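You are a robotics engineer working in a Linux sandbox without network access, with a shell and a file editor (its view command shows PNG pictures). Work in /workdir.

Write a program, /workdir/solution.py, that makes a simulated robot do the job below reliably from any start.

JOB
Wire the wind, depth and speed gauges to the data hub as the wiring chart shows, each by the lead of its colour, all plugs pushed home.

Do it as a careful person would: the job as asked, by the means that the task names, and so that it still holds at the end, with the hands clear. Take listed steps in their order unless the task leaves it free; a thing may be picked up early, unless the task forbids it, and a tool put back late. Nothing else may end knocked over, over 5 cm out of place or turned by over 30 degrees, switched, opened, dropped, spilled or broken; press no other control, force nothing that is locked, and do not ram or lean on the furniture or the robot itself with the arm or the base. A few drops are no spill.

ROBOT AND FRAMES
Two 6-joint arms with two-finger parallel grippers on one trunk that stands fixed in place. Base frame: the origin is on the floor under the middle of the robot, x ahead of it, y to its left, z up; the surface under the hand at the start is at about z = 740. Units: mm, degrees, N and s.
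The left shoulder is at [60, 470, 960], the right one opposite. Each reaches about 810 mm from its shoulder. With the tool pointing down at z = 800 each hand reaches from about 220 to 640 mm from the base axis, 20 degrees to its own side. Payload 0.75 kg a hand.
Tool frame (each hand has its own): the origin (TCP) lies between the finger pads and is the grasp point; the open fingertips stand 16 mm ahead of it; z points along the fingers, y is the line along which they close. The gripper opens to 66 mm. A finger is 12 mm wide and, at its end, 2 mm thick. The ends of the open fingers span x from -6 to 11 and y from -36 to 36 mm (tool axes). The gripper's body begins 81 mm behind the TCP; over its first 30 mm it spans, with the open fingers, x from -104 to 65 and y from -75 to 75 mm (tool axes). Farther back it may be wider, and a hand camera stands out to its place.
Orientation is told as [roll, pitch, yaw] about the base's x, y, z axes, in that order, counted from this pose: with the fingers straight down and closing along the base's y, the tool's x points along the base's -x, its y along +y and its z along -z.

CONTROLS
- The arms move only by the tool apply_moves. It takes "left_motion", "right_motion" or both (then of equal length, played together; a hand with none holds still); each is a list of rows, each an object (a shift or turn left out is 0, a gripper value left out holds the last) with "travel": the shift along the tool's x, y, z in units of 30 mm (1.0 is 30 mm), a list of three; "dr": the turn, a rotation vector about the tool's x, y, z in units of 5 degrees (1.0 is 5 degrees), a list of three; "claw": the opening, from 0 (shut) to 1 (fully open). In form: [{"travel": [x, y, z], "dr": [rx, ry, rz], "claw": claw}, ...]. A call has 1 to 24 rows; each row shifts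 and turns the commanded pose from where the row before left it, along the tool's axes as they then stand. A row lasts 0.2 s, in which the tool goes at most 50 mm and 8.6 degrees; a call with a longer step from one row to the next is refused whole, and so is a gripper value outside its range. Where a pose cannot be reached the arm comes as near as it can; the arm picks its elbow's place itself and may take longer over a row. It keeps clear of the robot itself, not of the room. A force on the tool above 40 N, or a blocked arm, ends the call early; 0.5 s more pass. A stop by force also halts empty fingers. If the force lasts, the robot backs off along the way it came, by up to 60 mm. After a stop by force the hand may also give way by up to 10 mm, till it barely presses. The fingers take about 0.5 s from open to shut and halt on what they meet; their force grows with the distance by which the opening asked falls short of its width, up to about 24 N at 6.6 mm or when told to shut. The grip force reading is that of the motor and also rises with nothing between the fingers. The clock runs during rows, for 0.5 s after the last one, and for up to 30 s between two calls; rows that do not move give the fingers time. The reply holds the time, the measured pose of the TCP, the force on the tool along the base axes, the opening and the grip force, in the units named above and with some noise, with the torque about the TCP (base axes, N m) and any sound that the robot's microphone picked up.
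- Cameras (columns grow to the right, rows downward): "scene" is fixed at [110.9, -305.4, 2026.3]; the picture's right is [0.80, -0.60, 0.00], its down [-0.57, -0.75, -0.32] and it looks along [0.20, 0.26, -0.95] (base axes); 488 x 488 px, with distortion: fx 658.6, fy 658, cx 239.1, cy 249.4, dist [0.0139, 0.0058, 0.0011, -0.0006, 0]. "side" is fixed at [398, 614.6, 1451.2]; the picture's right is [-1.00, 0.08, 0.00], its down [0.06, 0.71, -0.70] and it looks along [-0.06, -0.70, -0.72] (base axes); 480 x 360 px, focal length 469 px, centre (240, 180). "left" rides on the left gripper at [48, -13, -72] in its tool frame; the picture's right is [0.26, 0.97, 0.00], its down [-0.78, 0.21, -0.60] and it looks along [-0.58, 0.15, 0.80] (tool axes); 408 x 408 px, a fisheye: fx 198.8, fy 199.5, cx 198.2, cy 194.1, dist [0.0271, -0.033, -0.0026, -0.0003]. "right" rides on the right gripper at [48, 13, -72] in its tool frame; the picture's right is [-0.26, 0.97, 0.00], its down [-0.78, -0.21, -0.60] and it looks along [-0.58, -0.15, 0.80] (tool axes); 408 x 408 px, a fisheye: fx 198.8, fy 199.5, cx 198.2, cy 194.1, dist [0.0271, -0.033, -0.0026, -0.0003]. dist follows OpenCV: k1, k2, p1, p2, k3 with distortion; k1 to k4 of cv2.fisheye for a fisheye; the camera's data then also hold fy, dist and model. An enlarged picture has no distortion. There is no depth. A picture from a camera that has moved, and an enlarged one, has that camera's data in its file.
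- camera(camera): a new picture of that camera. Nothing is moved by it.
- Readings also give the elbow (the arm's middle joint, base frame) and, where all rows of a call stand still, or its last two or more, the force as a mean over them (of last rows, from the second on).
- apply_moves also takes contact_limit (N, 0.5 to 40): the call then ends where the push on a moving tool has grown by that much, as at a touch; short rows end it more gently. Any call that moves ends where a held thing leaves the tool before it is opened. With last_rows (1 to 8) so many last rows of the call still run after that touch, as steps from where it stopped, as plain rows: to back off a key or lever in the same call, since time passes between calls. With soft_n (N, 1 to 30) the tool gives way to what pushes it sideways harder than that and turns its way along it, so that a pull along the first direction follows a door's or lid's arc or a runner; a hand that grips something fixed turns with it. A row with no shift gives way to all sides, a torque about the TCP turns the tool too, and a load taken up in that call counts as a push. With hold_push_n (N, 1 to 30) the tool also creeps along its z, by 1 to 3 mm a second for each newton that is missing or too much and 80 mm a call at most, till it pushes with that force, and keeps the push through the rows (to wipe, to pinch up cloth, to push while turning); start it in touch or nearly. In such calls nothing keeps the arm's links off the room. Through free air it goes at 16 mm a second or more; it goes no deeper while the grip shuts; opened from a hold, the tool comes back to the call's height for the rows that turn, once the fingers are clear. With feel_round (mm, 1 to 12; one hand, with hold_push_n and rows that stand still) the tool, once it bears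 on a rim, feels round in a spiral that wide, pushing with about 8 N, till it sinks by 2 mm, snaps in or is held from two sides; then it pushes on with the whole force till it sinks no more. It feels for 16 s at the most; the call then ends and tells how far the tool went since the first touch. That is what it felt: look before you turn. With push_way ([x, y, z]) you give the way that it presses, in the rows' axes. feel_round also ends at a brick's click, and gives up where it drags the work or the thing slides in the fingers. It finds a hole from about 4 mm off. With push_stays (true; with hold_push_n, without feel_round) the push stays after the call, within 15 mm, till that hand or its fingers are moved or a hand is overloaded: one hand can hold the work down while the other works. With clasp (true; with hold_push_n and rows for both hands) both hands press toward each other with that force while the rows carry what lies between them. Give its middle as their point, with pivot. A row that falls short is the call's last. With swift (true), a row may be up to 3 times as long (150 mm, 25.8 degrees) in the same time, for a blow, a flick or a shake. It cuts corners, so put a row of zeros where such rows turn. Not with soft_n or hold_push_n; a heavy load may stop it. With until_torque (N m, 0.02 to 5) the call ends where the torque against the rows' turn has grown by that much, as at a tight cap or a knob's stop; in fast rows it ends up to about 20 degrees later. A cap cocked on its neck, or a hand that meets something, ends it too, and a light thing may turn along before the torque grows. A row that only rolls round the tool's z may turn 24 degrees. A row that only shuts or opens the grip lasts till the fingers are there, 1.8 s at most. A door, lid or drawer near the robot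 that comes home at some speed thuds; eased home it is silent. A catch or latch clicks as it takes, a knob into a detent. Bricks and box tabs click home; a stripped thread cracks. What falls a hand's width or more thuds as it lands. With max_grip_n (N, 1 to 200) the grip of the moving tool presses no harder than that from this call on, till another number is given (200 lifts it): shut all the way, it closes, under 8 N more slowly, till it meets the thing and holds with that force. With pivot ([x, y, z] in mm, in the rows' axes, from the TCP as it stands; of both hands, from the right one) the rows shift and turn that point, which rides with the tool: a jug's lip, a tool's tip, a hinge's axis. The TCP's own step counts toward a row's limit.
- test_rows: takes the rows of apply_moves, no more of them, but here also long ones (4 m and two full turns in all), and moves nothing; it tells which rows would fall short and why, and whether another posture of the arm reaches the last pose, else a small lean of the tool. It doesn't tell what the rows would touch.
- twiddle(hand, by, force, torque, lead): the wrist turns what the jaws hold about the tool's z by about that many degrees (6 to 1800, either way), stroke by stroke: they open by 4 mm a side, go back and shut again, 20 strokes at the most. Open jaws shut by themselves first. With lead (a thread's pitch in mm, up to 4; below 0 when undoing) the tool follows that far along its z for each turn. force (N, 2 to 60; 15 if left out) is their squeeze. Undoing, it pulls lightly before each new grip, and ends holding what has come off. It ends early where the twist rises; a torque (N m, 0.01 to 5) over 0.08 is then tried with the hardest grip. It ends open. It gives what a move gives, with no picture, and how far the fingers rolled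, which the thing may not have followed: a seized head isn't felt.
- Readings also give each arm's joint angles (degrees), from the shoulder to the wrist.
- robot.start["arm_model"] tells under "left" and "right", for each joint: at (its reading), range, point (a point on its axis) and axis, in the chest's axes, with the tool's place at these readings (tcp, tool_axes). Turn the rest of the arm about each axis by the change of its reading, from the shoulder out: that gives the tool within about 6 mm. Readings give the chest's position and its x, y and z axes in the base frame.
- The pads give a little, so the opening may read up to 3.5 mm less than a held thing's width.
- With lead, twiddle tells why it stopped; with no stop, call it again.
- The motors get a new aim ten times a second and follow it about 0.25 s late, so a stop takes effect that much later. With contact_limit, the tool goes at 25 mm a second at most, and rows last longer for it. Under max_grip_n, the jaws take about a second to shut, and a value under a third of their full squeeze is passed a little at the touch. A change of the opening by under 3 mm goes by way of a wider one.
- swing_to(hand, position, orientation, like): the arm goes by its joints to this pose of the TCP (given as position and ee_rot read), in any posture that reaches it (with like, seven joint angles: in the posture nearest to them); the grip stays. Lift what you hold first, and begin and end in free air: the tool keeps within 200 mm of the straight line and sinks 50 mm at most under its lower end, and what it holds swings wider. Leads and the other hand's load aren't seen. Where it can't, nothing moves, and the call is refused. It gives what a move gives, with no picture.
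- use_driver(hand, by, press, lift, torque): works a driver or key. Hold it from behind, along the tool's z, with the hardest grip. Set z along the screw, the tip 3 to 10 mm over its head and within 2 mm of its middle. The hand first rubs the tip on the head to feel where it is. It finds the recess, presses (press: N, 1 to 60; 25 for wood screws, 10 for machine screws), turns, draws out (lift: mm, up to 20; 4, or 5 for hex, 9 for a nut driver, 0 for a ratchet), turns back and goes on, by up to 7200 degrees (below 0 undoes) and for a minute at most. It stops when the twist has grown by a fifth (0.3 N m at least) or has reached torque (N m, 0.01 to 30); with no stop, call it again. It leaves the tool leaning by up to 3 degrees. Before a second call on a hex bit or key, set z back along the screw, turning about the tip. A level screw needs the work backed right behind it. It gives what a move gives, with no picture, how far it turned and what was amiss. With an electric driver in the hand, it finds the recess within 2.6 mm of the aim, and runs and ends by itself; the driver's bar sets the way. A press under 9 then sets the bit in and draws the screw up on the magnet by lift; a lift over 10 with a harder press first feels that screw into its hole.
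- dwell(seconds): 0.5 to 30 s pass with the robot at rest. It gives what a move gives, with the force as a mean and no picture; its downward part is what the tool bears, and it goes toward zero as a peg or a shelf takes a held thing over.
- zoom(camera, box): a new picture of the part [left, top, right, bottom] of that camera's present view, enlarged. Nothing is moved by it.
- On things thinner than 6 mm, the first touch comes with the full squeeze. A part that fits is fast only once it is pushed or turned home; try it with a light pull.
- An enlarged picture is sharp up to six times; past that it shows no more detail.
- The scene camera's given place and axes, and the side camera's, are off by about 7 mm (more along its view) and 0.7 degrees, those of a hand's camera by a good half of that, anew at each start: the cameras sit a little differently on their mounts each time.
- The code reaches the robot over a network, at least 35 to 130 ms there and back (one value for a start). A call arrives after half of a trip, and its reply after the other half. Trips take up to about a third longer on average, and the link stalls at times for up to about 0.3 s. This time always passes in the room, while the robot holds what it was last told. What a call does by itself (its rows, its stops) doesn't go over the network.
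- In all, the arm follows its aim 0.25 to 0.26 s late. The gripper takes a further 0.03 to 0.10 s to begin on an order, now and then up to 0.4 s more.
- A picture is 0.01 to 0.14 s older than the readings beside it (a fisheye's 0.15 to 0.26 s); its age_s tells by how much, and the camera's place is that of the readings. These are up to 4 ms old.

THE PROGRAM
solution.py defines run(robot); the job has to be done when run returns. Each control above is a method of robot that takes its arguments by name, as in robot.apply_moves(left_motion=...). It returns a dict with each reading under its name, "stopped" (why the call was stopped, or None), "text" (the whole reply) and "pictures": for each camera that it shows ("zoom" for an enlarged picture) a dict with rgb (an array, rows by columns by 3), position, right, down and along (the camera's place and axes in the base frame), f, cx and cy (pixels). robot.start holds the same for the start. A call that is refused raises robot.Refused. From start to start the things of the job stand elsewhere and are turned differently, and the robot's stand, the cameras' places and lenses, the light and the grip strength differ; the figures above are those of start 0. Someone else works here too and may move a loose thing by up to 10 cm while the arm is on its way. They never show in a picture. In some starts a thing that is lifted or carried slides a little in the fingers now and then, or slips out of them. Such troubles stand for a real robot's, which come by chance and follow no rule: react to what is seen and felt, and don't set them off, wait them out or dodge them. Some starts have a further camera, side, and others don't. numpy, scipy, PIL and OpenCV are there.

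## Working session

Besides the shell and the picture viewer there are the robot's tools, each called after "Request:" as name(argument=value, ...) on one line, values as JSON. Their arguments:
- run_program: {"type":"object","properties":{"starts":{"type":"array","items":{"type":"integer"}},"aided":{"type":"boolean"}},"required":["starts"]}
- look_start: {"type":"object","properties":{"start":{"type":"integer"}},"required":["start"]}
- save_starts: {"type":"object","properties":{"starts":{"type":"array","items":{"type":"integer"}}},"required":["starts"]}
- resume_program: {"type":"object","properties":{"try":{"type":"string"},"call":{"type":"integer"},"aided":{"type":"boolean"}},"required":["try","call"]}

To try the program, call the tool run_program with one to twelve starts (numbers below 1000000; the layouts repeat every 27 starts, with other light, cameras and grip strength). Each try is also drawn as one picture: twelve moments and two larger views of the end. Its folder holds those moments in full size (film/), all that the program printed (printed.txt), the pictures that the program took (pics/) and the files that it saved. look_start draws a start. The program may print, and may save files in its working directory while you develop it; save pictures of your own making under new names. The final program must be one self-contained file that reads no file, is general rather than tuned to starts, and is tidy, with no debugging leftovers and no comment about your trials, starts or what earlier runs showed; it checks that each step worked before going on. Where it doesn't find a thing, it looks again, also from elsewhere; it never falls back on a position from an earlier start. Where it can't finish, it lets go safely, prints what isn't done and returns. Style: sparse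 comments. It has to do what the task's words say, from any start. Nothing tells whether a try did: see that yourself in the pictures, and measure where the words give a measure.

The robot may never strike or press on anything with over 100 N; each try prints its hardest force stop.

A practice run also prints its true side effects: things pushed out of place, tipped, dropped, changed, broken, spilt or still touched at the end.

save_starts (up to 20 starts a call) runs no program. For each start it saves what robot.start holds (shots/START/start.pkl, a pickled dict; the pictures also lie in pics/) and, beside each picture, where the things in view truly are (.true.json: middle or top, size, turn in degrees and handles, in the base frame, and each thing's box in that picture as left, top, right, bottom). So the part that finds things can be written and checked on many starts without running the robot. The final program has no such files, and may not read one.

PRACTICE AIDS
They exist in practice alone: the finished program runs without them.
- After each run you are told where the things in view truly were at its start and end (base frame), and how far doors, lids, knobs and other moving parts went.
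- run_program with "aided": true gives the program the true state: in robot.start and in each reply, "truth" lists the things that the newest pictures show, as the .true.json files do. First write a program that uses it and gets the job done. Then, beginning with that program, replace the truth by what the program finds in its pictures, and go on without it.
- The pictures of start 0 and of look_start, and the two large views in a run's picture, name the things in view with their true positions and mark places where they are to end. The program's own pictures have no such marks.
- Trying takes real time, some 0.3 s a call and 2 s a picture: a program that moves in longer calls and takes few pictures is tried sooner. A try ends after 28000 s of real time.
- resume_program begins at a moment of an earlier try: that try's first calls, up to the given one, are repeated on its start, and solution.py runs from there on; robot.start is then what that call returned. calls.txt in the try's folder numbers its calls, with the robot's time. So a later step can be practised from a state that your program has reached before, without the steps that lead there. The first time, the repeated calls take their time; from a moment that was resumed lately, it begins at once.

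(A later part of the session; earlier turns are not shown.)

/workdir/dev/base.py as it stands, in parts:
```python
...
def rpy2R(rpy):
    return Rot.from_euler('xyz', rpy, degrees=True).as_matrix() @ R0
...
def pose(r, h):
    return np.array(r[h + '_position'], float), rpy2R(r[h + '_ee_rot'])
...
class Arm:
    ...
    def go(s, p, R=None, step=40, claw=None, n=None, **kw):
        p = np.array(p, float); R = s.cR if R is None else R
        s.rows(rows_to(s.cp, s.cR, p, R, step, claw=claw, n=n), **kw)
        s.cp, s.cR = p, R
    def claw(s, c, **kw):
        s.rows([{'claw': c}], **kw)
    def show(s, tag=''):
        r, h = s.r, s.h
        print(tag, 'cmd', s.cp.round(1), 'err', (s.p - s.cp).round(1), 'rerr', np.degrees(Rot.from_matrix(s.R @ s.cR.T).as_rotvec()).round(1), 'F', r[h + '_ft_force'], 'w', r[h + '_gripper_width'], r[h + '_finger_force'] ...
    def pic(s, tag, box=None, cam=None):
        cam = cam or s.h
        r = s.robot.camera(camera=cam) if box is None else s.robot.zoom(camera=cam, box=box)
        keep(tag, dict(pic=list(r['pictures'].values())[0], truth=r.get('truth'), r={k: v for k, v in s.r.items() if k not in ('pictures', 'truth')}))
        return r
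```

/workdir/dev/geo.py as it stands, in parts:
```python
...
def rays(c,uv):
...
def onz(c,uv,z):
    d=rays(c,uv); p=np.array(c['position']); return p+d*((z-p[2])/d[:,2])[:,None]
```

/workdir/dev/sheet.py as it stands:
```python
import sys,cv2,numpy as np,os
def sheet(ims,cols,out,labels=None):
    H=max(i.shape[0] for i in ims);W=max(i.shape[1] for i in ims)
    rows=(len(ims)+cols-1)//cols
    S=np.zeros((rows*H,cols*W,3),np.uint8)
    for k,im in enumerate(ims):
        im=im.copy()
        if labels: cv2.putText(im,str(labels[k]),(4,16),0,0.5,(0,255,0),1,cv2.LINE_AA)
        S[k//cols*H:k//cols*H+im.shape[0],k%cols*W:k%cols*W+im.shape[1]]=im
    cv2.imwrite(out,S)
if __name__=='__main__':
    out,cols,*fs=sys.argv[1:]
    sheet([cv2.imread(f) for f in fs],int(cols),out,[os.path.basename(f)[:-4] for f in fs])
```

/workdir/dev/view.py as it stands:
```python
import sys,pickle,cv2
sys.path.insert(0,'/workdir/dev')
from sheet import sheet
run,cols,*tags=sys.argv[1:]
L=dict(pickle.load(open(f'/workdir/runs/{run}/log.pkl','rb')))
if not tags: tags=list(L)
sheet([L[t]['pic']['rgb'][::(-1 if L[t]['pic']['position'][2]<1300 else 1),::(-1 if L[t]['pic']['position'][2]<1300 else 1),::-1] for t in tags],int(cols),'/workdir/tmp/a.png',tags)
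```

View /workdir/tmp/a.png

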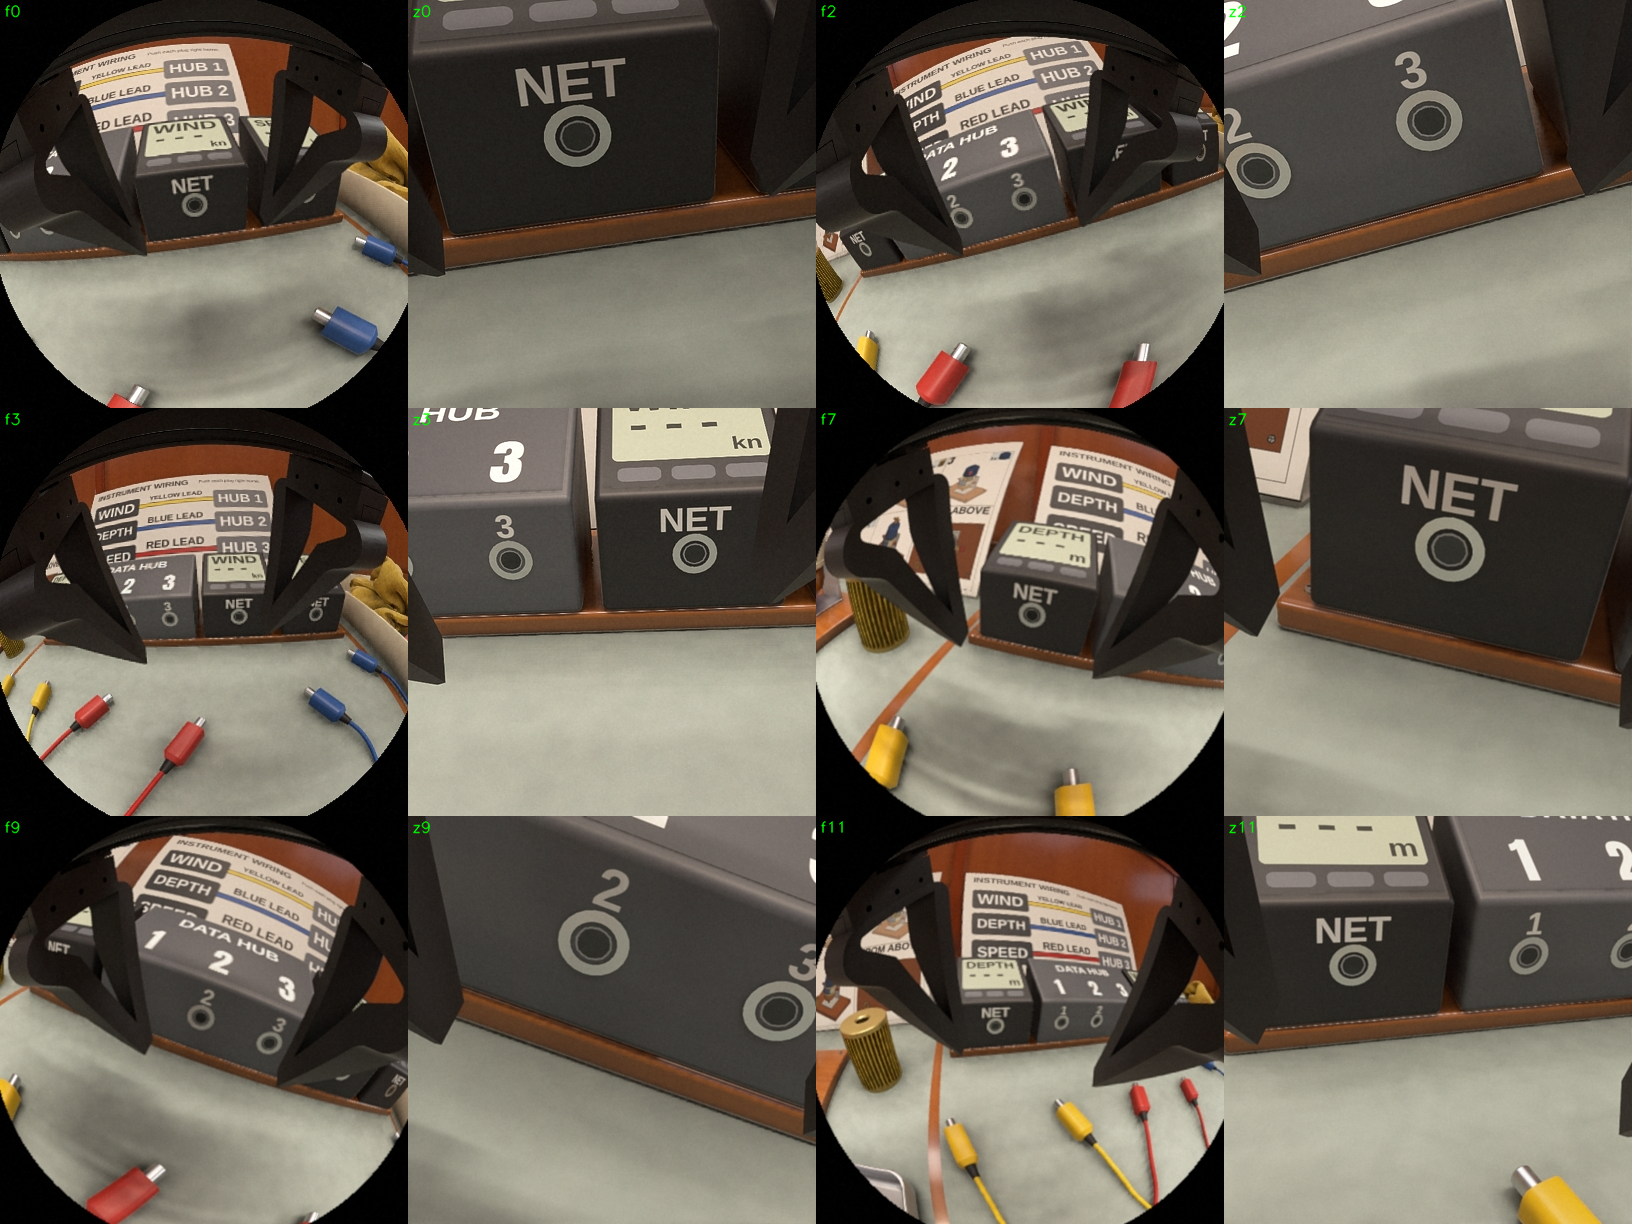

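```bash
cd /workdir; cat > dev/kin.py <<'E'
import numpy as np
from scipy.spatial.transform import Rotation as Rot
class Chain:
    def __init__(s, start, h):
        m = start['arm_model'][h]
        s.use = [i for i, a in enumerate(m['axis']) if np.linalg.norm(a) > 0.5]
        C, o = np.array(start['chest axes'], float).T, np.array(start['chest position'], float)
        s.at = np.array(m['at'], float)[s.use]
        s.lim = np.array(m['range'], float)[s.use]
        s.pt = np.array(m['point'], float)[s.use] @ C.T + o
        s.ax = np.array(m['axis'], float)[s.use] @ C.T
        s.ax /= np.linalg.norm(s.ax, axis=1)[:, None]
        s.tcp = C @ np.array(m['tcp'], float) + o
        s.tool = Rot.from_matrix(C @ np.array(m['tool_axes'], float).T).as_matrix()
    def fk(s, q):
        R, t, A, P = np.eye(3), np.zeros(3), [], []
        for Ri, a, p in zip(Rot.from_rotvec(s.ax * np.radians(q - s.at)[:, None]).as_matrix(), s.ax, s.pt):
            A.append(R @ a); P.append(R @ p + t)
            t = t + R @ (p - Ri @ p); R = R @ Ri
        p = R @ s.tcp + t
        A, P = np.array(A), np.array(P)
        return p, R @ s.tool, np.vstack([np.cross(A, p - P).T * np.pi / 180, A.T])
    def ik(s, p, R, q):
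        q = np.array(q, float)
        for _ in range(40):
            pp, RR, J = s.fk(q)
            e = np.r_[p - pp, np.degrees(Rot.from_matrix(R @ RR.T).as_rotvec())]
            if np.abs(e).max() < 1e-3: return q, True
            d = np.linalg.solve(J.T @ J + 1e-3 * np.eye(6), J.T @ e)
            q = np.clip(q + d * min(1, 20 / np.abs(d).max()), s.lim[:, 0], s.lim[:, 1])
        return q, False
E
python3 - <<'E'
import sys; sys.path.insert(0,'dev')
from geo import *; from kin import *; from base import *
st=pickle.load(open('shots/0/start.pkl','rb'))
L=pickle.load(open('runs/004_start0/log.pkl','rb'))
ch={h:Chain(st,h) for h in('left','right')}
for t,d in L:
    if t[0]!='f': continue
    h='right' if int(t[1:])<7 else 'left'
    r=d['r']; p,R=pose(r,h); q=np.array(r[h+'_joint angles'])[ch[h].use]
    pp,RR,J=ch[h].fk(q)
    c=d['pic']
    print(t,q,(pp-p).round(1),np.degrees(Rot.from_matrix(RR@R.T).as_rotvec()).round(1),(ch[h].ik(p,R,q)[0]-q).round(2),'cam',(R.T@(c['position']-p)).round(1),(R.T@c['along']).round(3))
import re
for line in open('runs/004_start0/printed.txt'):
    m=re.match(r'(.*) cmd \[(.*?)\] err \[(.*?)\] rerr \[(.*?)\]',line)
    if not m: continue
    cp,e,re_=[np.array(m.group(i).split(),float) for i in(2,3,4)]
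    if cp[2]<810 or cp[0]<430 : break
    Rc=rpy2R([0,-25,0]); q0=[50,45,60,-30,55,70]
    qc=ch['right'].ik(cp,Rc,q0)[0]; qm=ch['right'].ik(cp+e,Rot.from_rotvec(np.radians(re_)).as_matrix()@Rc,q0)[0]
    print(m.group(1),qm.round(2),(qc-qm).round(2))
E
```

```text
f0 [ 49.2  42.2  80.  -27.1  44.6  66.8] [ 0.2 -0.  -0.7] [-0.   0.   0.1] [ 0.02 -0.11  0.07 -0.02  0.01  0.09] cam [ 49.3  11.8 -72.5] [-0.578 -0.152  0.802]
f1 [ 40.6  32.8 100.  -30.3  32.4  64.8] [ 0.1 -0.1  0.1] [ 0. -0. -0.] [ 0.02  0.02 -0.02 -0.03  0.03  0.03] cam [ 49.6  11.8 -72.6] [-0.578 -0.153  0.802]
f2 [ 51.3  47.   71.7 -15.9  34.9  59.1] [-0.2  0.3 -0.2] [0.  0.  0.1] [-0.02 -0.03  0.01 -0.04  0.03  0.07] cam [ 49.3  11.8 -72.8] [-0.578 -0.152  0.802]
f3 [ 57.   33.7  86.8 -25.3  45.6  62.7] [-0.4  0.4 -0.7] [-0.  -0.   0.1] [-0.06 -0.06 -0.03  0.04  0.1  -0.02] cam [ 49.6  12.2 -72.6] [-0.578 -0.153  0.801]
f4 [ 40.9  15.3 118.  -12.3  23.2  21.7] [-0.1  0.2 -0.5] [-0.  0. -0.] [-0.04 -0.08  0.02  0.1   0.01 -0.15] cam [ 49.8  12.6 -72.7] [-0.579 -0.154  0.801]
f5 [45.7 35.6 67.4  0.  77.  45.7] [ 0.  -0.3 -0.4] [-0.   0.1 -0.1] [ 0.04 -0.01 -0.07 -0.04  0.04 -0.09] cam [ 49.3  11.8 -72.1] [-0.578 -0.153  0.801]
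f7 [ 41.2  31.6 100.1 -30.3  33.   64.7] [-0.1 -0.3  0.1] [-0.  0.  0.] [-0.02  0.    0.04 -0.08 -0.03  0.03] cam [ 49.6 -13.2 -71.7] [-0.578  0.152  0.802]
f8 [ 48.5  41.1  82.1 -27.4  43.   66.2] [ 0.1  0.1 -0.4] [-0. -0. -0.] [ 0.02 -0.02 -0.06  0.06  0.13 -0.03] cam [ 49.6 -12.9 -71.6] [-0.579  0.152  0.801]
f9 [ 48.5  42.3  80.8 -15.8  30.4  57. ] [ 0.3 -0.1  0.5] [-0. -0. -0.] [ 0.02  0.02  0.06 -0.03 -0.04  0.08] cam [ 49.8 -13.  -71.8] [-0.578  0.153  0.802]
f10 [ 56.9  33.7  87.  -25.5  45.5  62.8] [0.4 0.  0.2] [-0.  -0.   0.1] [ 0.03 -0.    0.03  0.03  0.01 -0.06] cam [ 49.5 -13.3 -71.8] [-0.578  0.153  0.801]
f11 [ 40.5  15.3 118.4 -11.4  22.9  20.4] [ 0.2  0.1 -0.1] [-0.  -0.   0.1] [-0.   -0.02 -0.01  0.16  0.04 -0.29] cam [ 49.5 -13.5 -71.6] [-0.579  0.154  0.801]
f12 [45.6 35.5 67.8  0.  76.5 45.6] [ 0.2  0.3 -0.4] [-0.  0.  0.] [ 0.06  0.03 -0.12 -0.04  0.11  0.02] cam [ 49.4 -13.  -71.1] [-0.578  0.153  0.801]
 [ 52.12  37.13  85.99 -27.76  45.23  70.25] [ 0.01  0.57 -0.4  -0.66 -0.81  0.2 ]
01 [ 52.2   37.27  85.7  -28.06  45.21  70.31] [-0.17  0.53 -0.3  -0.29 -0.74 -0.02]
01 [ 52.18  37.53  85.42 -28.05  45.23  70.28] [-0.24  0.38 -0.21 -0.24 -0.72 -0.14]
01 [ 52.14  37.56  85.2  -28.01  45.17  70.01] [-0.29  0.44 -0.19 -0.22 -0.62 -0.03]
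01 [ 52.01  37.65  85.15 -27.95  45.01  69.9 ] [-0.26  0.46 -0.33 -0.21 -0.41 -0.09]
01 [ 51.93  37.73  85.07 -27.93  44.98  69.82] [-0.27  0.48 -0.45 -0.16 -0.33 -0.17]
01 [ 51.74  37.79  84.87 -28.01  45.07  69.62] [-0.18  0.52 -0.45 -0.02 -0.38 -0.13]
01 [ 51.66  37.91  84.57 -27.8   44.99  69.33] [-0.19  0.5  -0.34 -0.17 -0.25 -0.  ]
01 [ 51.68  38.05  84.33 -27.84  44.96  69.39] [-0.3   0.46 -0.3  -0.06 -0.18 -0.22]
0-1 [ 51.51  38.12  84.25 -27.71  45.04  69.09] [-0.04  0.3  -0.02 -0.26 -0.3   0.24]
0-1 [ 51.49  38.12  84.24 -27.68  44.99  69.19] [ 0.07  0.19  0.18 -0.35 -0.29  0.3 ]
0-1 [ 51.55  38.15  84.21 -27.87  45.05  69.56] [ 0.11  0.06  0.41 -0.23 -0.41  0.1 ]
0-1 [ 51.62  38.16  84.22 -27.8   44.9   69.66] [ 0.13 -0.05  0.6  -0.36 -0.3   0.15]
0-1 [ 51.63  38.15  84.54 -27.86  44.74  69.77] [ 0.21 -0.15  0.47 -0.36 -0.19  0.2 ]
0-1 [ 51.76  38.17  84.66 -28.02  44.8   70.1 ] [ 0.17 -0.27  0.55 -0.27 -0.29  0.03]
0-1 [ 51.88  38.15  84.88 -28.01  44.7   70.26] [ 0.15 -0.34  0.52 -0.35 -0.24  0.03]
0-1 [ 51.92  38.15  85.   -28.03  44.81  70.27] [ 0.2  -0.44  0.59 -0.39 -0.39  0.19]
11 [ 51.99  38.09  85.18 -28.08  44.7   70.32] [ 0.2  -0.26  0.17 -0.3  -0.14  0.13]
11 [ 52.08  38.1   85.18 -28.08  44.68  70.32] [ 0.19 -0.14 -0.08 -0.25  0.01  0.13]
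11 [ 52.11  38.13  85.14 -28.14  44.84  70.43] [ 0.23 -0.04 -0.29 -0.15 -0.01  0.02]
11 [ 52.2   38.19  84.79 -28.02  45.12  70.34] [ 0.21  0.03 -0.19 -0.22 -0.17  0.1 ]
11 [ 52.28  38.12  84.67 -28.02  45.17  70.29] [ 0.21  0.24 -0.32 -0.19 -0.08  0.15]
11 [ 52.3   38.13  84.61 -28.    45.21  70.28] [ 0.26  0.35 -0.52 -0.16  0.02  0.15]
11 [ 52.36  38.16  84.14 -28.01  45.42  70.37] [ 0.27  0.45 -0.3  -0.11 -0.06  0.05]
11 [ 52.4   38.34  83.8  -27.96  45.62  70.41] [ 0.3   0.4  -0.21 -0.11 -0.12  0.01]
1-1 [ 52.4   38.35  83.79 -27.94  45.59  70.3 ] [ 0.22  0.27  0.06 -0.18 -0.23  0.12]
1-1 [ 52.4   38.35  83.79 -27.94  45.59  70.3 ] [ 0.15  0.13  0.31 -0.22 -0.36  0.13]
1-1 [ 52.4   38.36  83.79 -27.95  45.58  70.31] [ 0.08 -0.01  0.56 -0.25 -0.49  0.12]
1-1 [ 52.39  38.37  84.09 -27.94  45.29  70.3 ] [ 0.03 -0.15  0.51 -0.31 -0.33  0.14]
1-1 [ 52.42  38.37  84.2  -28.04  45.29  70.4 ] [-0.08 -0.28  0.65 -0.25 -0.46  0.05]
1-1 [ 52.35  38.36  84.5  -27.92  45.12  70.21] [-0.08 -0.4   0.6  -0.41 -0.43  0.24]
1-1 [ 52.32  38.39  84.72 -27.96  45.04  70.35] [-0.12 -0.56  0.62 -0.41 -0.49  0.1 ]
1-1 [ 52.3   38.34  84.98 -28.03  44.81  70.36] [-0.17 -0.64  0.61 -0.38 -0.39  0.1 ]
21 [ 52.26  38.35  85.07 -27.98  44.83  70.27] [-0.13 -0.76  0.5  -0.37 -0.29  0.09]
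21 [ 52.25  38.34  85.09 -27.98  44.81  70.27] [-0.13 -0.85  0.45 -0.3  -0.16  0.01]
21 [ 52.24  38.32  85.11 -27.98  44.81  70.27] [-0.12 -0.93  0.41 -0.24 -0.05 -0.07]
21 [ 52.28  38.31  85.09 -28.06  45.03  70.26] [-0.15 -1.03  0.4  -0.1  -0.15 -0.15]
21 [ 52.25  38.25  85.19 -28.08  44.97  70.26] [-0.13 -1.08  0.28 -0.03  0.02 -0.24]
21 [ 52.19  38.28  85.06 -27.82  45.24  69.81] [-0.07 -1.21  0.38 -0.22 -0.13  0.12]
21 [ 52.2   38.24  85.11 -27.89  45.37  69.93] [-0.08 -1.28  0.31 -0.09 -0.13 -0.09]
21 [ 52.2   38.22  85.1  -27.88  45.39  69.91] [-0.08 -1.36  0.28 -0.04 -0.04 -0.16]
2-1 [ 52.14  38.14  85.16 -27.86  45.38  69.83] [-0.02 -1.18  0.25 -0.12 -0.15  0.01]
2-1 [ 52.12  38.13  85.16 -27.85  45.38  69.81] [ 0.   -1.06  0.28 -0.19 -0.27  0.12]
2-1 [ 52.09  38.07  85.23 -27.78  45.24  69.68] [ 0.04 -0.9   0.24 -0.32 -0.24  0.33]
2-1 [ 52.08  38.07  85.21 -27.73  45.17  69.67] [ 0.05 -0.79  0.28 -0.44 -0.29  0.44]
2-1 [ 52.12  38.08  85.19 -27.88  45.19  69.9 ] [ 0.01 -0.7   0.33 -0.34 -0.42  0.29]
2-1 [ 52.1   38.09  85.13 -27.81  45.15  69.86] [ 0.02 -0.6   0.41 -0.48 -0.5   0.42]
2-1 [ 52.14  38.08  85.13 -27.99  44.93  70.1 ] [-0.01 -0.48  0.44 -0.36 -0.4   0.27]
2-1 [ 52.13  38.06  85.16 -27.99  44.92  70.1 ] [-0.01 -0.36  0.44 -0.42 -0.5   0.36]
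```

```bash
cd /workdir; cat > dev/e3.py <<'E'
def plugs(r): return [(t['name'][0], t['centre'], t['yaw'] + 90, t['tilt']) for t in r['truth'] if 'plug' in t['name']]
def run(robot):
    a = Arm(robot, 'right'); b = Arm(robot, 'left')
    b.go([400, 170, 830], rpy2R([0, -35, -90]))
    d = np.radians(-28); ax = np.array([np.cos(d), np.sin(d), 0])
    c = np.array([386, -33, 748.])
    R = rpy2R([0, -25, -28])
    z = R[:, 2]
    a.go(c - 16 * z + [0, 0, 50], R, claw=0.5); a.go(a.cp); a.show()
    a.pic('h0'); a.pic('h1', [130, 100, 270, 240])
    a.go(c - 16 * z + [0, 0, 20], R); a.show()
    a.pic('h2', [130, 100, 270, 240])
    for i in range(12):
        a.go(a.cp - [0, 0, 3]); a.show()
    a.pic('g0'); a.pic('g1', [130, 100, 270, 240])
    b.pic('o0'); b.pic('o1', [150, 150, 250, 250])
    a.go(a.cp + [0, 0, 5]); a.show()
    a.claw(0); a.show()
    print(plugs(a.pic('c0'))); a.pic('c1', [130, 100, 270, 240])
    a.go(a.cp + [0, 0, 50]); a.show()
    print(plugs(a.pic('l0'))); a.pic('l1', [130, 100, 270, 240])
    b.pic('o2', [150, 150, 250, 250])
    b.go([470, 170, 830], rpy2R([0, -35, -90]))
    a.go([470, -10, 795], rpy2R([10, -25, 0])); a.go(a.cp); a.show()
    print(plugs(a.pic('m0'))); a.pic('m1', [150, 130, 230, 210])
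    b.pic('o3', [150, 150, 250, 250])
E
cat dev/base.py dev/e3.py > solution.py
```

```text
(no output)
```

Request:
run_program(starts=[0], aided=true)

```text
start 0: the program ran to its end; ended at 23 s after 37 calls; force stops 0; side effects: red data lead b is still touched; picture: runs/005_start0/film.png
truly, at the start (base frame, mm): yellow lead middle [297.0, 165.0, 744.0]; yellow plug middle [406.0, 237.0, 748.0], turned -74.0 degrees; yellow plug middle [409.0, 141.0, 748.0], turned -77.0 degrees; red lead middle [295.0, 62.0, 744.0]; red plug middle [407.0, 59.0, 748.0], turned -118.0 degrees; red plug middle [386.0, -33.0, 748.0], turned -118.0 degrees; blue lead middle [332.0, -235.0, 743.0]; blue plug middle [412.0, -157.0, 748.0], turned -58.0 degrees; blue plug middle [462.0, -238.0, 748.0], turned -58.0 degrees; scrap tray middle [320.0, 335.0, 752.0], turned -90.0 degrees; new filter element middle [500.0, 328.0, 776.0], turned -90.0 degrees; red t-shirt middle [365.0, -409.0, 767.0], its own corners (two of the hem, then the upper outer ends) [[393.0, -422.0, 746.0], [404.0, -399.0, 746.0], [354.0, -317.0, 745.0], [458.0, -485.0, 745.0]], the middle of its top edge [351.0, -453.0, 745.0], 25% lying open; washing basket middle [488.0, -398.0, 765.0], turned -90.0 degrees; yellow t-shirt middle [593.0, -392.0, 778.0], its own corners (two of the hem, then the upper outer ends) [[610.0, -370.0, 745.0], [602.0, -421.0, 746.0], [630.0, -474.0, 745.0], [543.0, -344.0, 745.0]], the middle of its top edge [596.0, -421.0, 811.0], 18% lying open
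truly, at the end (base frame, mm): yellow lead middle [312.0, 142.0, 745.0]; yellow plug middle [405.0, 237.0, 748.0], turned -67.0 degrees; yellow plug middle [421.0, 146.0, 748.0], turned -59.0 degrees; red lead middle [350.0, 35.0, 753.0]; red plug middle [441.0, 62.0, 748.0], turned -111.0 degrees; red plug middle [476.0, -6.0, 781.0], turned -81.0 degrees; blue lead middle [332.0, -235.0, 743.0]; blue plug middle [412.0, -157.0, 748.0], turned -58.0 degrees; blue plug middle [462.0, -238.0, 748.0], turned -58.0 degrees; new filter element middle [500.0, 328.0, 776.0], turned -90.0 degrees; scrap tray middle [320.0, 335.0, 752.0], turned -90.0 degrees; wiring chart middle [728.0, 18.0, 873.0], turned -88.0 degrees; tee bolt middle [419.0, 557.0, 807.0], turned -140.0 degrees; washing basket middle [488.0, -398.0, 765.0], turned -90.0 degrees; leaflet middle [714.0, 490.0, 873.0], turned -90.0 degrees; clogged filter element middle [305.0, 535.0, 776.0], turned -90.0 degrees
380.  -29.8 782.5] err [-0.5  0.2  4. ] rerr [-0.   0.1 -0.1] F [-2.8, -5.6, 1.7] w 32.9 0.1 t 6.8
 cmd [380.  -29.8 779.5] err [-0.3  0.8  3.5] rerr [0.  0.1 0. ] F [-3.3, -6.3, 3.0] w 32.9 0.1 t 7.6
 cmd [380.  -29.8 776.5] err [-0.4  0.4  3.4] rerr [0.  0.1 0. ] F [-2.4, -6.3, 3.4] w 32.9 0.0 t 8.4
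 cmd [380.  -29.8 773.5] err [0.2 1.4 4.9] rerr [ 0.4 -0.1  0.1] F [-0.7, -0.9, 2.6] w 32.9 0.1 t 9.2
 cmd [380.  -29.8 770.5] err [-0.   1.7  5.2] rerr [ 0.4 -0.1  0.1] F [-0.9, -2.0, 2.3] w 32.9 0.0 t 9.9
 cmd [380.  -29.8 767.5] err [0.1 1.5 5.6] rerr [ 0.3 -0.2  0.1] F [-0.9, -1.3, 2.3] w 32.9 0.1 t 10.7
 cmd [380.  -29.8 764.5] err [-0.2  0.3  2.9] rerr [-0.1  0.   0.1] F [-3.2, -5.9, 2.7] w 32.9 0.2 t 11.4
 cmd [380.  -29.8 761.5] err [-0.5 -0.2  1.4] rerr [-0.2  0.1  0.1] F [-4.3, -8.9, 3.5] w 32.9 0.0 t 12.2
 cmd [380.  -29.8 758.5] err [-0.2  0.7  3. ] rerr [-0.  -0.   0.1] F [-3.9, -6.5, 2.4] w 32.9 0.0 t 13.0
 cmd [380.  -29.8 755.5] err [-0.4  0.4  1.6] rerr [-0.2  0.1  0.1] F [-4.6, -9.1, 2.1] w 32.9 0.1 t 13.8
 cmd [380.  -29.8 752.5] err [-0.   1.3  3.3] rerr [ 0.1 -0.   0. ] F [-2.7, -4.8, 3.8] w 32.7 0.0 t 14.6
 cmd [380.  -29.8 749.5] err [0.3 1.6 6.2] rerr [ 0.2 -0.1  0. ] F [-3.1, -5.3, 6.8] w 32.1 0.1 t 15.4
 cmd [380.  -29.8 746.5] err [0.3 1.8 9. ] rerr [ 0.2 -0.4  0.1] F [-7.3, -10.0, 12.5] w 31.9 0.2 t 16.1
 cmd [380.  -29.8 751.5] err [0.2 1.7 4.1] rerr [ 0.1 -0.4  0. ] F [-5.5, -8.0, 7.2] w 32.1 0.0 t 17.2
 cmd [380.  -29.8 751.5] err [0.3 2.  4.1] rerr [ 0.1 -0.4  0. ] F [-3.6, -5.2, 4.6] w 14.9 24.2 t 18.5
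[('y', [406.0, 237.0, 748.0], 16.0, 90), ('y', [409.0, 141.0, 748.0], 13.0, 90), ('r', [407.0, 59.0, 748.0], -28.0, 90), ('r', [389.0, -26.0, 748.0], -22.0, 91), ('b', [412.0, -157.0, 748.0], 32.0, 90), ('b', [462.0, -238.0, 748.0], 32.0, 90)]
 cmd [380.  -29.8 801.5] err [ -2.   -1.5 -12.4] rerr [-1.1  0.4  0.1] F [2.6, 4.4, -4.1] w 14.9 23.5 t 19.6
[('y', [406.0, 237.0, 748.0], 16.0, 90), ('y', [409.0, 141.0, 748.0], 13.0, 90), ('r', [407.0, 59.0, 748.0], -28.0, 90), ('r', [387.0, -30.0, 781.0], -23.0, 90), ('b', [412.0, -157.0, 748.0], 32.0, 90), ('b', [462.0, -238.0, 748.0], 32.0, 90)]
 cmd [470. -10. 795.] err [-0.1 -3.2 -4.3] rerr [-0.6  0.5 -0.3] F [-4.2, -6.0, 0.9] w 14.9 24.0 t 23.1
[('y', [405.0, 237.0, 748.0], 23.0, 90), ('y', [421.0, 146.0, 748.0], 31.0, 90), ('r', [441.0, 62.0, 748.0], -21.0, 90), ('r', [476.0, -6.0, 781.0], 9.0, 90), ('b', [412.0, -157.0, 748.0], 32.0, 90), ('b', [462.0, -238.0, 748.0], 32.0, 90)]
```

```bash
cd /workdir; python3 dev/view.py 005_start0 4 h0 h1 h2 g1 o1 c0 c1 o2 l1 m0 m1 o3
```

```text
(no output)
```

View /workdir/tmp/a.png

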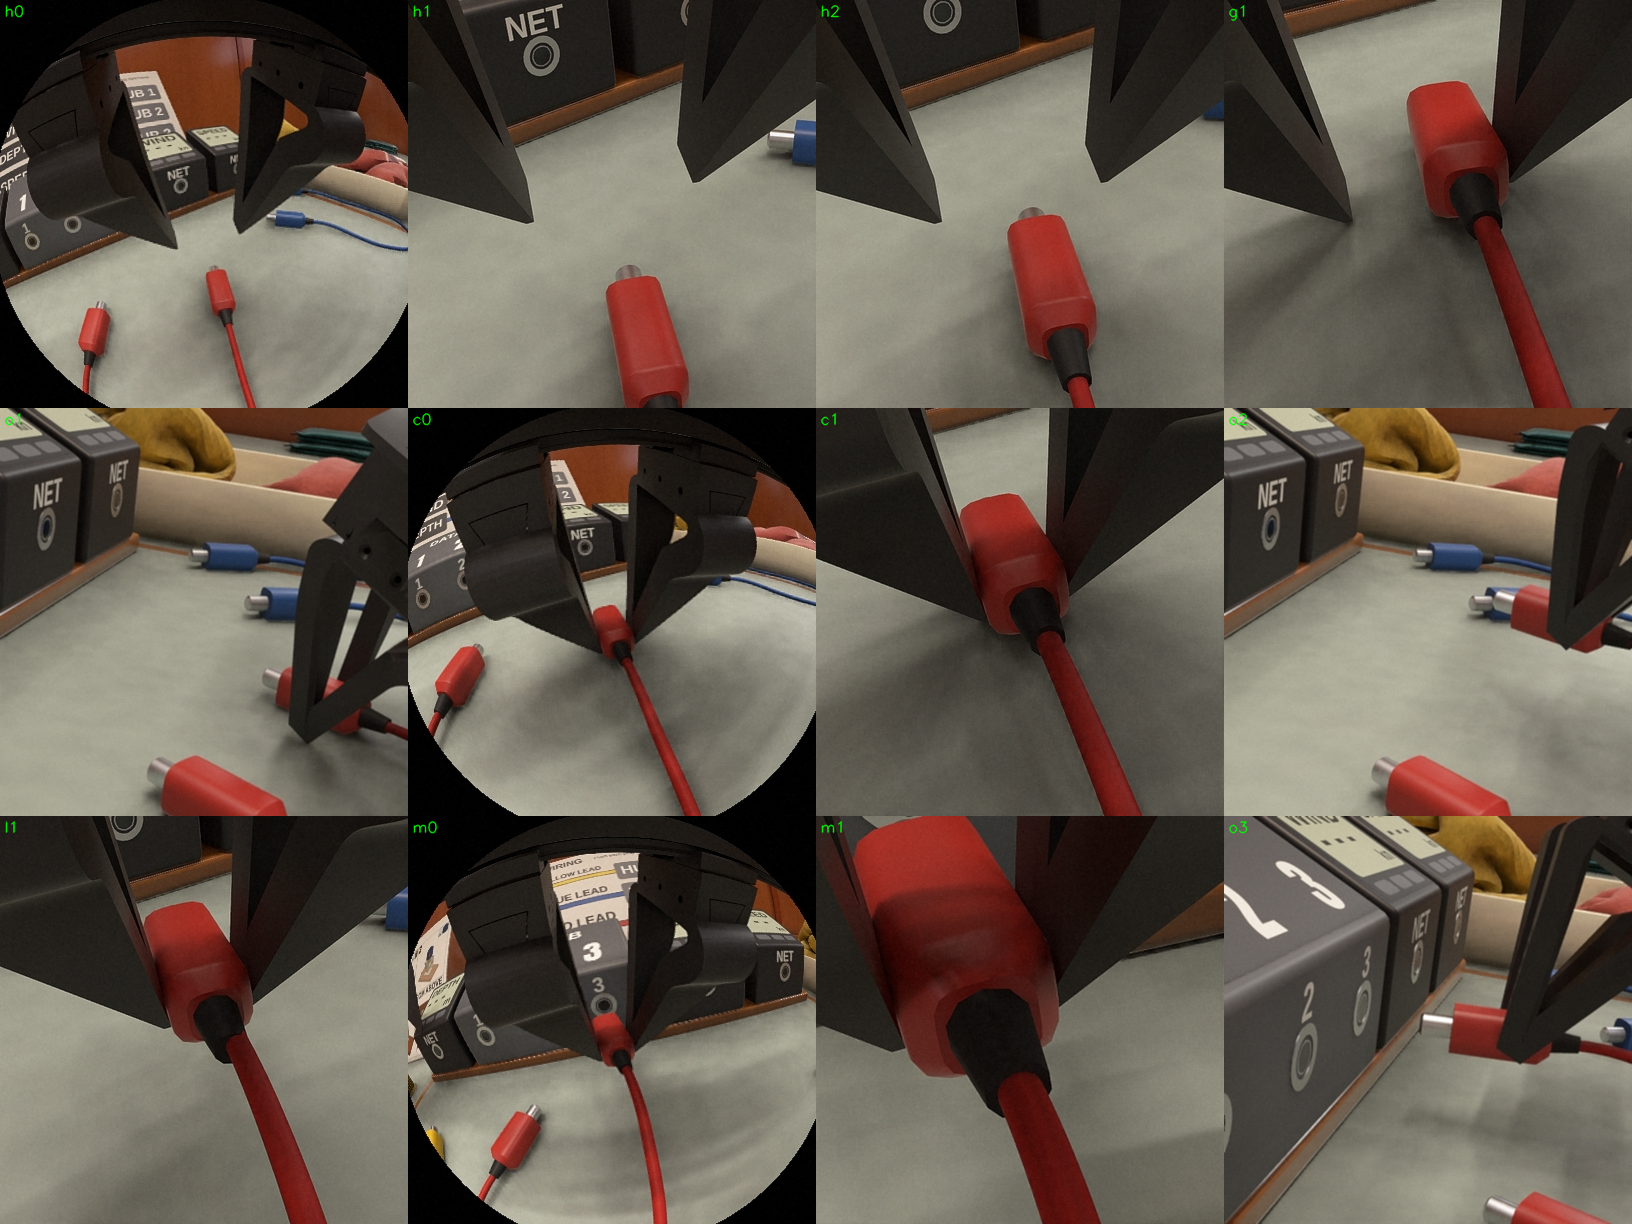

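```bash
cd /workdir; python3 - <<'E'
import sys; sys.path.insert(0,'dev')
from geo import *; from sheet import sheet
L=dict(pickle.load(open('runs/004_start0/log.pkl','rb')))
L5=dict(pickle.load(open('runs/005_start0/log.pkl','rb')))
def crop(im,x,y,r,s): return cv2.resize(im[y-r:y+r,x-r:x+r,::-1],None,fx=s,fy=s,interpolation=cv2.INTER_CUBIC)
f=lambda d:d['pic']['rgb'][::-1,::-1]
ims=[crop(f(L['z0']),170,135,48,5),crop(f(L['z9']),185,127,48,5),crop(f(L5['o3']),80,238,40,6),L['s']['pic']['rgb'][:,:,::-1],L['s1']['pic']['rgb'][:,:,::-1],L['s3']['pic']['rgb'][:,:,::-1]]
ims[:3]=[(255*(i/255.)**0.6).astype(np.uint8) for i in ims[:3]]
sheet(ims,3,'tmp/a.png')
E
```

```text
(no output)
```

View /workdir/tmp/a.png

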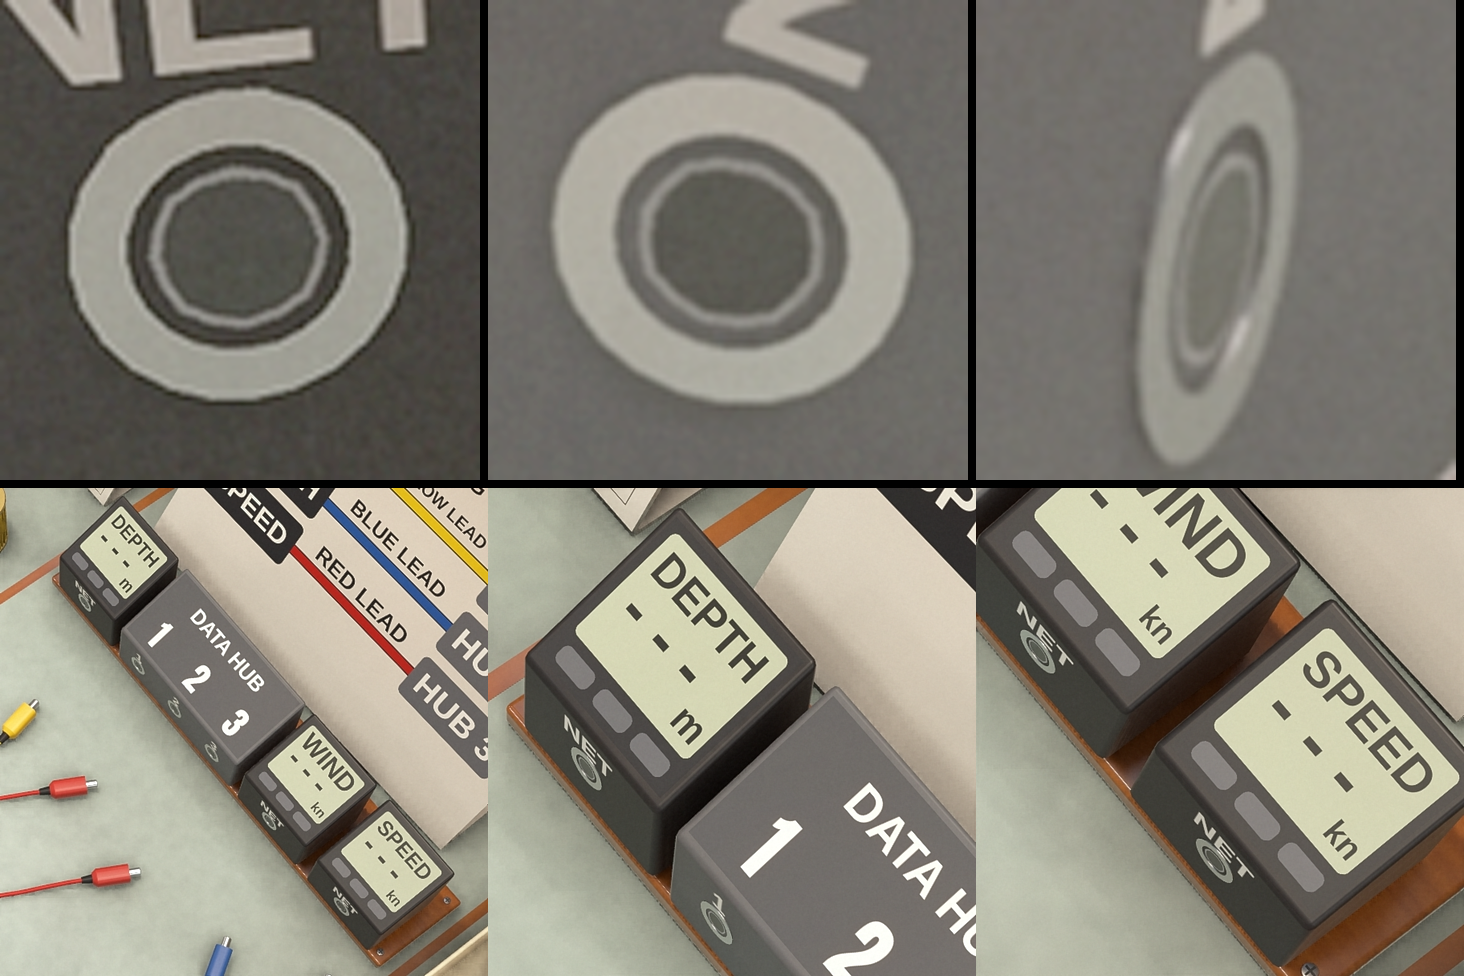

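```bash
cd /workdir; cat > dev/ba.py <<'E'
import sys; sys.path.insert(0,'dev')
from geo import *; from base import *; from sheet import sheet
from scipy.optimize import least_squares
from scipy.ndimage import map_coordinates
L=dict(pickle.load(open('runs/004_start0/log.pkl','rb')))
Y0=np.array([183,100,45,-10,-92,-190.]); X0=530; Z0=782
def findrings(c):
    g=cv2.cvtColor(c['rgb'],cv2.COLOR_RGB2GRAY); s=3 if 'model' in c else 1
    g=cv2.resize(g,None,fx=s,fy=s,interpolation=cv2.INTER_CUBIC)
    out=[]
    for th in (75,85,95,105):
        cs,hi=cv2.findContours((g>th).astype(np.uint8),cv2.RETR_CCOMP,cv2.CHAIN_APPROX_NONE)
        for k,(cn,h) in enumerate(zip(cs,hi[0])):
            if h[3]<0 or len(cn)<25 or len(cn)>250: continue
            e=cv2.fitEllipse(cn); A=np.pi*e[1][0]*e[1][1]/4
            if abs(cv2.contourArea(cn)/A-1)>0.04: continue
            uv=(np.array(e[0])+.5)/s-.5
            d=rays(c,uv)[0]; t=(X0-c['position'][0])/d[0]; P=c['position']+t*d
            i=np.abs(Y0-P[1]).argmin()
            if abs(Y0[i]-P[1])<25 and abs(P[2]-Z0)<16 and i not in [o[0] for o in out]:
                f=c['f']/(t if s==3 else t*(d@c['along']))
                if 9<max(e[1])/s/f<16: out.append((i,uv,e[1],e[2],s))
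    return out
def edges(c,uv,ax,ang,s):
    g=cv2.cvtColor(c['rgb'],cv2.COLOR_RGB2GRAY).astype(float)
    a=np.linspace(0,2*np.pi,48,endpoint=False); an=np.radians(ang)
    D=np.stack([np.cos(a)*ax[0],np.sin(a)*ax[1]],1)/2/s@np.array([[np.cos(an),np.sin(an)],[-np.sin(an),np.cos(an)]])
    r=np.arange(0.6,2.0,0.01)
    P=uv+D[:,None]*r[None,:,None]
    v=map_coordinates(g,[P[...,1],P[...,0]],order=3,mode='nearest')
    from scipy.ndimage import gaussian_filter1d
    dv=gaussian_filter1d(v,4,axis=1,order=1)
    ii=dv[:,25:60].argmax(1)+25; io=dv[:,70:120].argmin(1)+70
    return P[np.arange(48),ii],P[np.arange(48),io]
def lcds(c):
    rgb=c['rgb'].astype(float); s=3 if 'model' in c else 1
    rgb=cv2.resize(rgb,None,fx=s,fy=s,interpolation=cv2.INTER_CUBIC)
    g=rgb.mean(2); n,lab,st,_=cv2.connectedComponentsWithStats((g>135).astype(np.uint8))
    out=[]
    for i in range(1,n):
        if st[i,4]<1500 or st[i,4]>40000: continue
        m=lab==i; col=np.median(rgb[m],0)
        if not(col[1]>col[0]-8 and col[1]-col[2]>22): continue
        x,y,w,h=st[i,:4]
        if x==0 or y==0 or x+w==g.shape[1] or y+h==g.shape[0]: continue
        cn=max(cv2.findContours(m.astype(np.uint8),cv2.RETR_EXTERNAL,cv2.CHAIN_APPROX_NONE)[0],key=len)
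        hull=cv2.convexHull(cn,returnPoints=True)
        pts=cn[:,0].astype(float); dd=np.array([cv2.pointPolygonTest(hull,tuple(p),True) for p in pts])
        pts=pts[dd<1.5]; cen=pts.mean(0); pts+= (pts-cen)/np.linalg.norm(pts-cen,axis=1)[:,None]*.5
        pts=(pts+.5)/s-.5
        P=onz(c,[(cen+.5)/s-.5],835)[0]; j=np.abs(Y0-P[1]).argmin()
        if j in(0,4,5): out.append((j,pts[::max(1,len(pts)//60)]))
    return out
views=[]; vis=[]
for k in [0,1,2,3,4,5,7,8,9,10,11,12,'s']:
    obs=[]; lc=[]
    for t in ([f'f{k}',f'z{k}'] if k!='s' else ['s','s1','s2','s3']):
        c=L[t]['pic']; im=c['rgb'][:,:,::-1].copy()
        if k!='s':
          for i,uv,ax,ang,s in findrings(c):
            pi,po=edges(c,uv,ax,ang,s); obs.append((i,rays(c,pi),rays(c,po),c['f']))
            for p in np.r_[pi,po]: im[int(round(p[1]))%408,int(round(p[0]))%408]=(0,0,255)
        for j,pts in lcds(c):
            lc.append((j,rays(c,pts),c['f']))
            for p in pts: im[int(round(p[1]))%488,int(round(p[0]))%488]=(255,0,255)
        vis.append(im)
    print(k,[o[0] for o in obs],[o[0] for o in lc])
    views.append((k,np.array(c['position']),obs,lc))
pickle.dump(views,open('tmp/views.pkl','wb'))
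def unpack(x):
    return dict(Y=np.r_[x[0],x[1],45,-10,x[2],x[3]],ro=x[4],ri=x[5],lx=x[6],lz=x[7],tilt=x[8],hw=x[9],hh=x[10],dz=x[11],dx=x[12])
def res(x,split=False):
    m=unpack(x); out=[]
    for n,(k,p,obs,lc) in enumerate(views):
        w=x[13+6*n:19+6*n]; R=Rot.from_rotvec(np.radians(w[:3])).as_matrix(); pp=p+w[3:]; o=[]
        for i,di,do,f in obs:
            hub=i in(1,2,3)
            for d,r in((di,m['ri']),(do,m['ro'])):
                d=d@R.T; t=(X0+hub*m['dx']-pp[0])/d[:,0]; P=pp+d*t[:,None]
                o.append((np.hypot(P[:,1]-m['Y'][i],P[:,2]-Z0-hub*m['dz'])-r)*f/t)
        for j,d,f in lc:
            d=d@R.T; a=np.radians(m['tilt']); nn=np.array([-np.sin(a),0,np.cos(a)]); up=np.array([np.cos(a),0,np.sin(a)])
            c0=np.array([X0+m['lx'],m['Y'][j],Z0+m['lz']]); t=((c0-pp)@nn)/(d@nn); P=pp+d*t[:,None]-c0
            q=np.stack([np.abs(P[:,1])-m['hw']+3,np.abs(P@up)-m['hh']+3],1)
            o.append((np.linalg.norm(np.maximum(q,0),axis=1)+np.minimum(q.max(1),0)-3)*f/t*0.7)
        o.append(w/np.r_[[10]*3,[20]*3] if k!='s' else w/np.r_[[2]*3,[20]*3])
        out.append(np.concatenate(o))
    return out if split else np.concatenate(out)
x=np.r_[183,100,-92,-190,10,6.5,40,52,20,35,25,0,0,np.zeros(6*len(views))]
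for fs in(10,2,0.4):
    x=least_squares(res,x,loss='cauchy',f_scale=fs,max_nfev=40).x
print({k:np.round(v,2) for k,v in unpack(x).items()})
for n,(v,r) in enumerate(zip(views,res(x,True))):
    w=x[13+6*n:19+6*n]
    print(v[0],w.round(1),np.median(np.abs(r)).round(2), '' if v[0]=='s' else ('tcp err',(lambda tp:(Rot.from_rotvec(np.radians(w[:3])).apply(tp-v[1])+v[1]+w[3:]-tp).round(1))(pose(L[f'f{v[0]}']['r'],'right' if v[0]<7 else 'left')[0])))
E
python3 dev/ba.py
```

```text
0 [np.int64(4), np.int64(4)] [np.int64(4), np.int64(4)]
1 [np.int64(5), np.int64(5)] [np.int64(4), np.int64(5)]
2 [np.int64(3), np.int64(2), np.int64(3), np.int64(2)] [np.int64(4)]
3 [np.int64(4), np.int64(3), np.int64(4), np.int64(3)] [np.int64(4)]
4 [np.int64(4), np.int64(5), np.int64(4), np.int64(5)] [np.int64(5), np.int64(4)]
5 [np.int64(4), np.int64(4)] [np.int64(4), np.int64(5)]
7 [np.int64(0), np.int64(0)] [np.int64(0)]
8 [np.int64(1), np.int64(1)] [np.int64(4), np.int64(0)]
9 [np.int64(2), np.int64(3), np.int64(5), np.int64(2), np.int64(3)] []
10 [np.int64(1), np.int64(2), np.int64(3), np.int64(1), np.int64(2), np.int64(3)] []
11 [np.int64(2), np.int64(1), np.int64(0), np.int64(1), np.int64(0)] [np.int64(0)]
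12 [np.int64(0), np.int64(1), np.int64(2), np.int64(0), np.int64(1), np.int64(2)] [np.int64(4), np.int64(0)]
s [] [np.int64(0), np.int64(4), np.int64(5), np.int64(0), np.int64(5)]
{'Y': array([ 180.57,   99.43,   45.  ,  -10.  ,  -92.88, -192.66]), 'ro': np.float64(7.27), 'ri': np.float64(4.43), 'lx': np.float64(41.88), 'lz': np.float64(49.71), 'tilt': np.float64(27.17), 'hw': np.float64(35.15), 'hh': np.float64(27.06), 'dz': np.float64(-0.65), 'dx': np.float64(0.59)}
0 [-12.4  -2.3  34.3  25.5 -57.2  -7.6] 2.7 ('tcp err', array([ 23.9, -21.1,  -5.7]))
1 [-2.9 -1.3  6.  -3.7 -7.7 -2.5] 0.45 ('tcp err', array([-1.7, -2.1, -0.3]))
2 [-3.2 -2.7  4.4 -5.4 -5.6 -5.3] 1.22 ('tcp err', array([-4. , -2.2, -2.2]))
3 [-2.9 -2.2  5.3 -3.8 -9.7 -3.7] 0.31 ('tcp err', array([-2.4, -4.9, -0.8]))
4 [ -3.   -2.3   5.7  -0.5 -11.9  -5.1] 0.36 ('tcp err', array([-1.6, -7.2, -3.8]))
5 [-2.4 -1.9  4.2 -3.8 -6.3 -2.7] 0.3 ('tcp err', array([-0.6, -5.6, -0.6]))
7 [  0.1  -0.7   0.2   8.1 -11.4  -1.2] 0.51 ('tcp err', array([  8.6, -11.1,  -0.2]))
8 [ 0.1 -1.7 -0.4  7.4 -8.8 -3.5] 0.48 ('tcp err', array([ 8.7, -9.2, -1.3]))
9 [ 0.2 -0.7 -0.4  8.  -8.9 -1.3] 1.86 ('tcp err', array([ 8.6, -9.2, -0.4]))
10 [ -0.3  -3.8  -1.4   4.1  -4.3 -13.2] 0.96 ('tcp err', array([ 6.9, -6.4, -8. ]))
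11 [  1.4  -1.4   1.2   7.1 -19.1  -2.9] 0.56 ('tcp err', array([  8.7, -16.4,  -1.8]))
12 [  0.4  -3.3  -0.2   1.1  -7.4 -12.3] 0.51 ('tcp err', array([ 5.2, -7.1, -9.2]))
s [  0.3  -0.1   0.3  -2.3 -12.4  -4.6] 0.14 
```

```bash
cd /workdir; sed -i 's/^pickle.dump(views.*/sheet(vis[:8],4,"tmp\/a.png")/' dev/ba.py; sed -n '1,/^sheet(vis/p' dev/ba.py > tmp/t.py; python3 tmp/t.py >/dev/null
```

```text
(no output)
```

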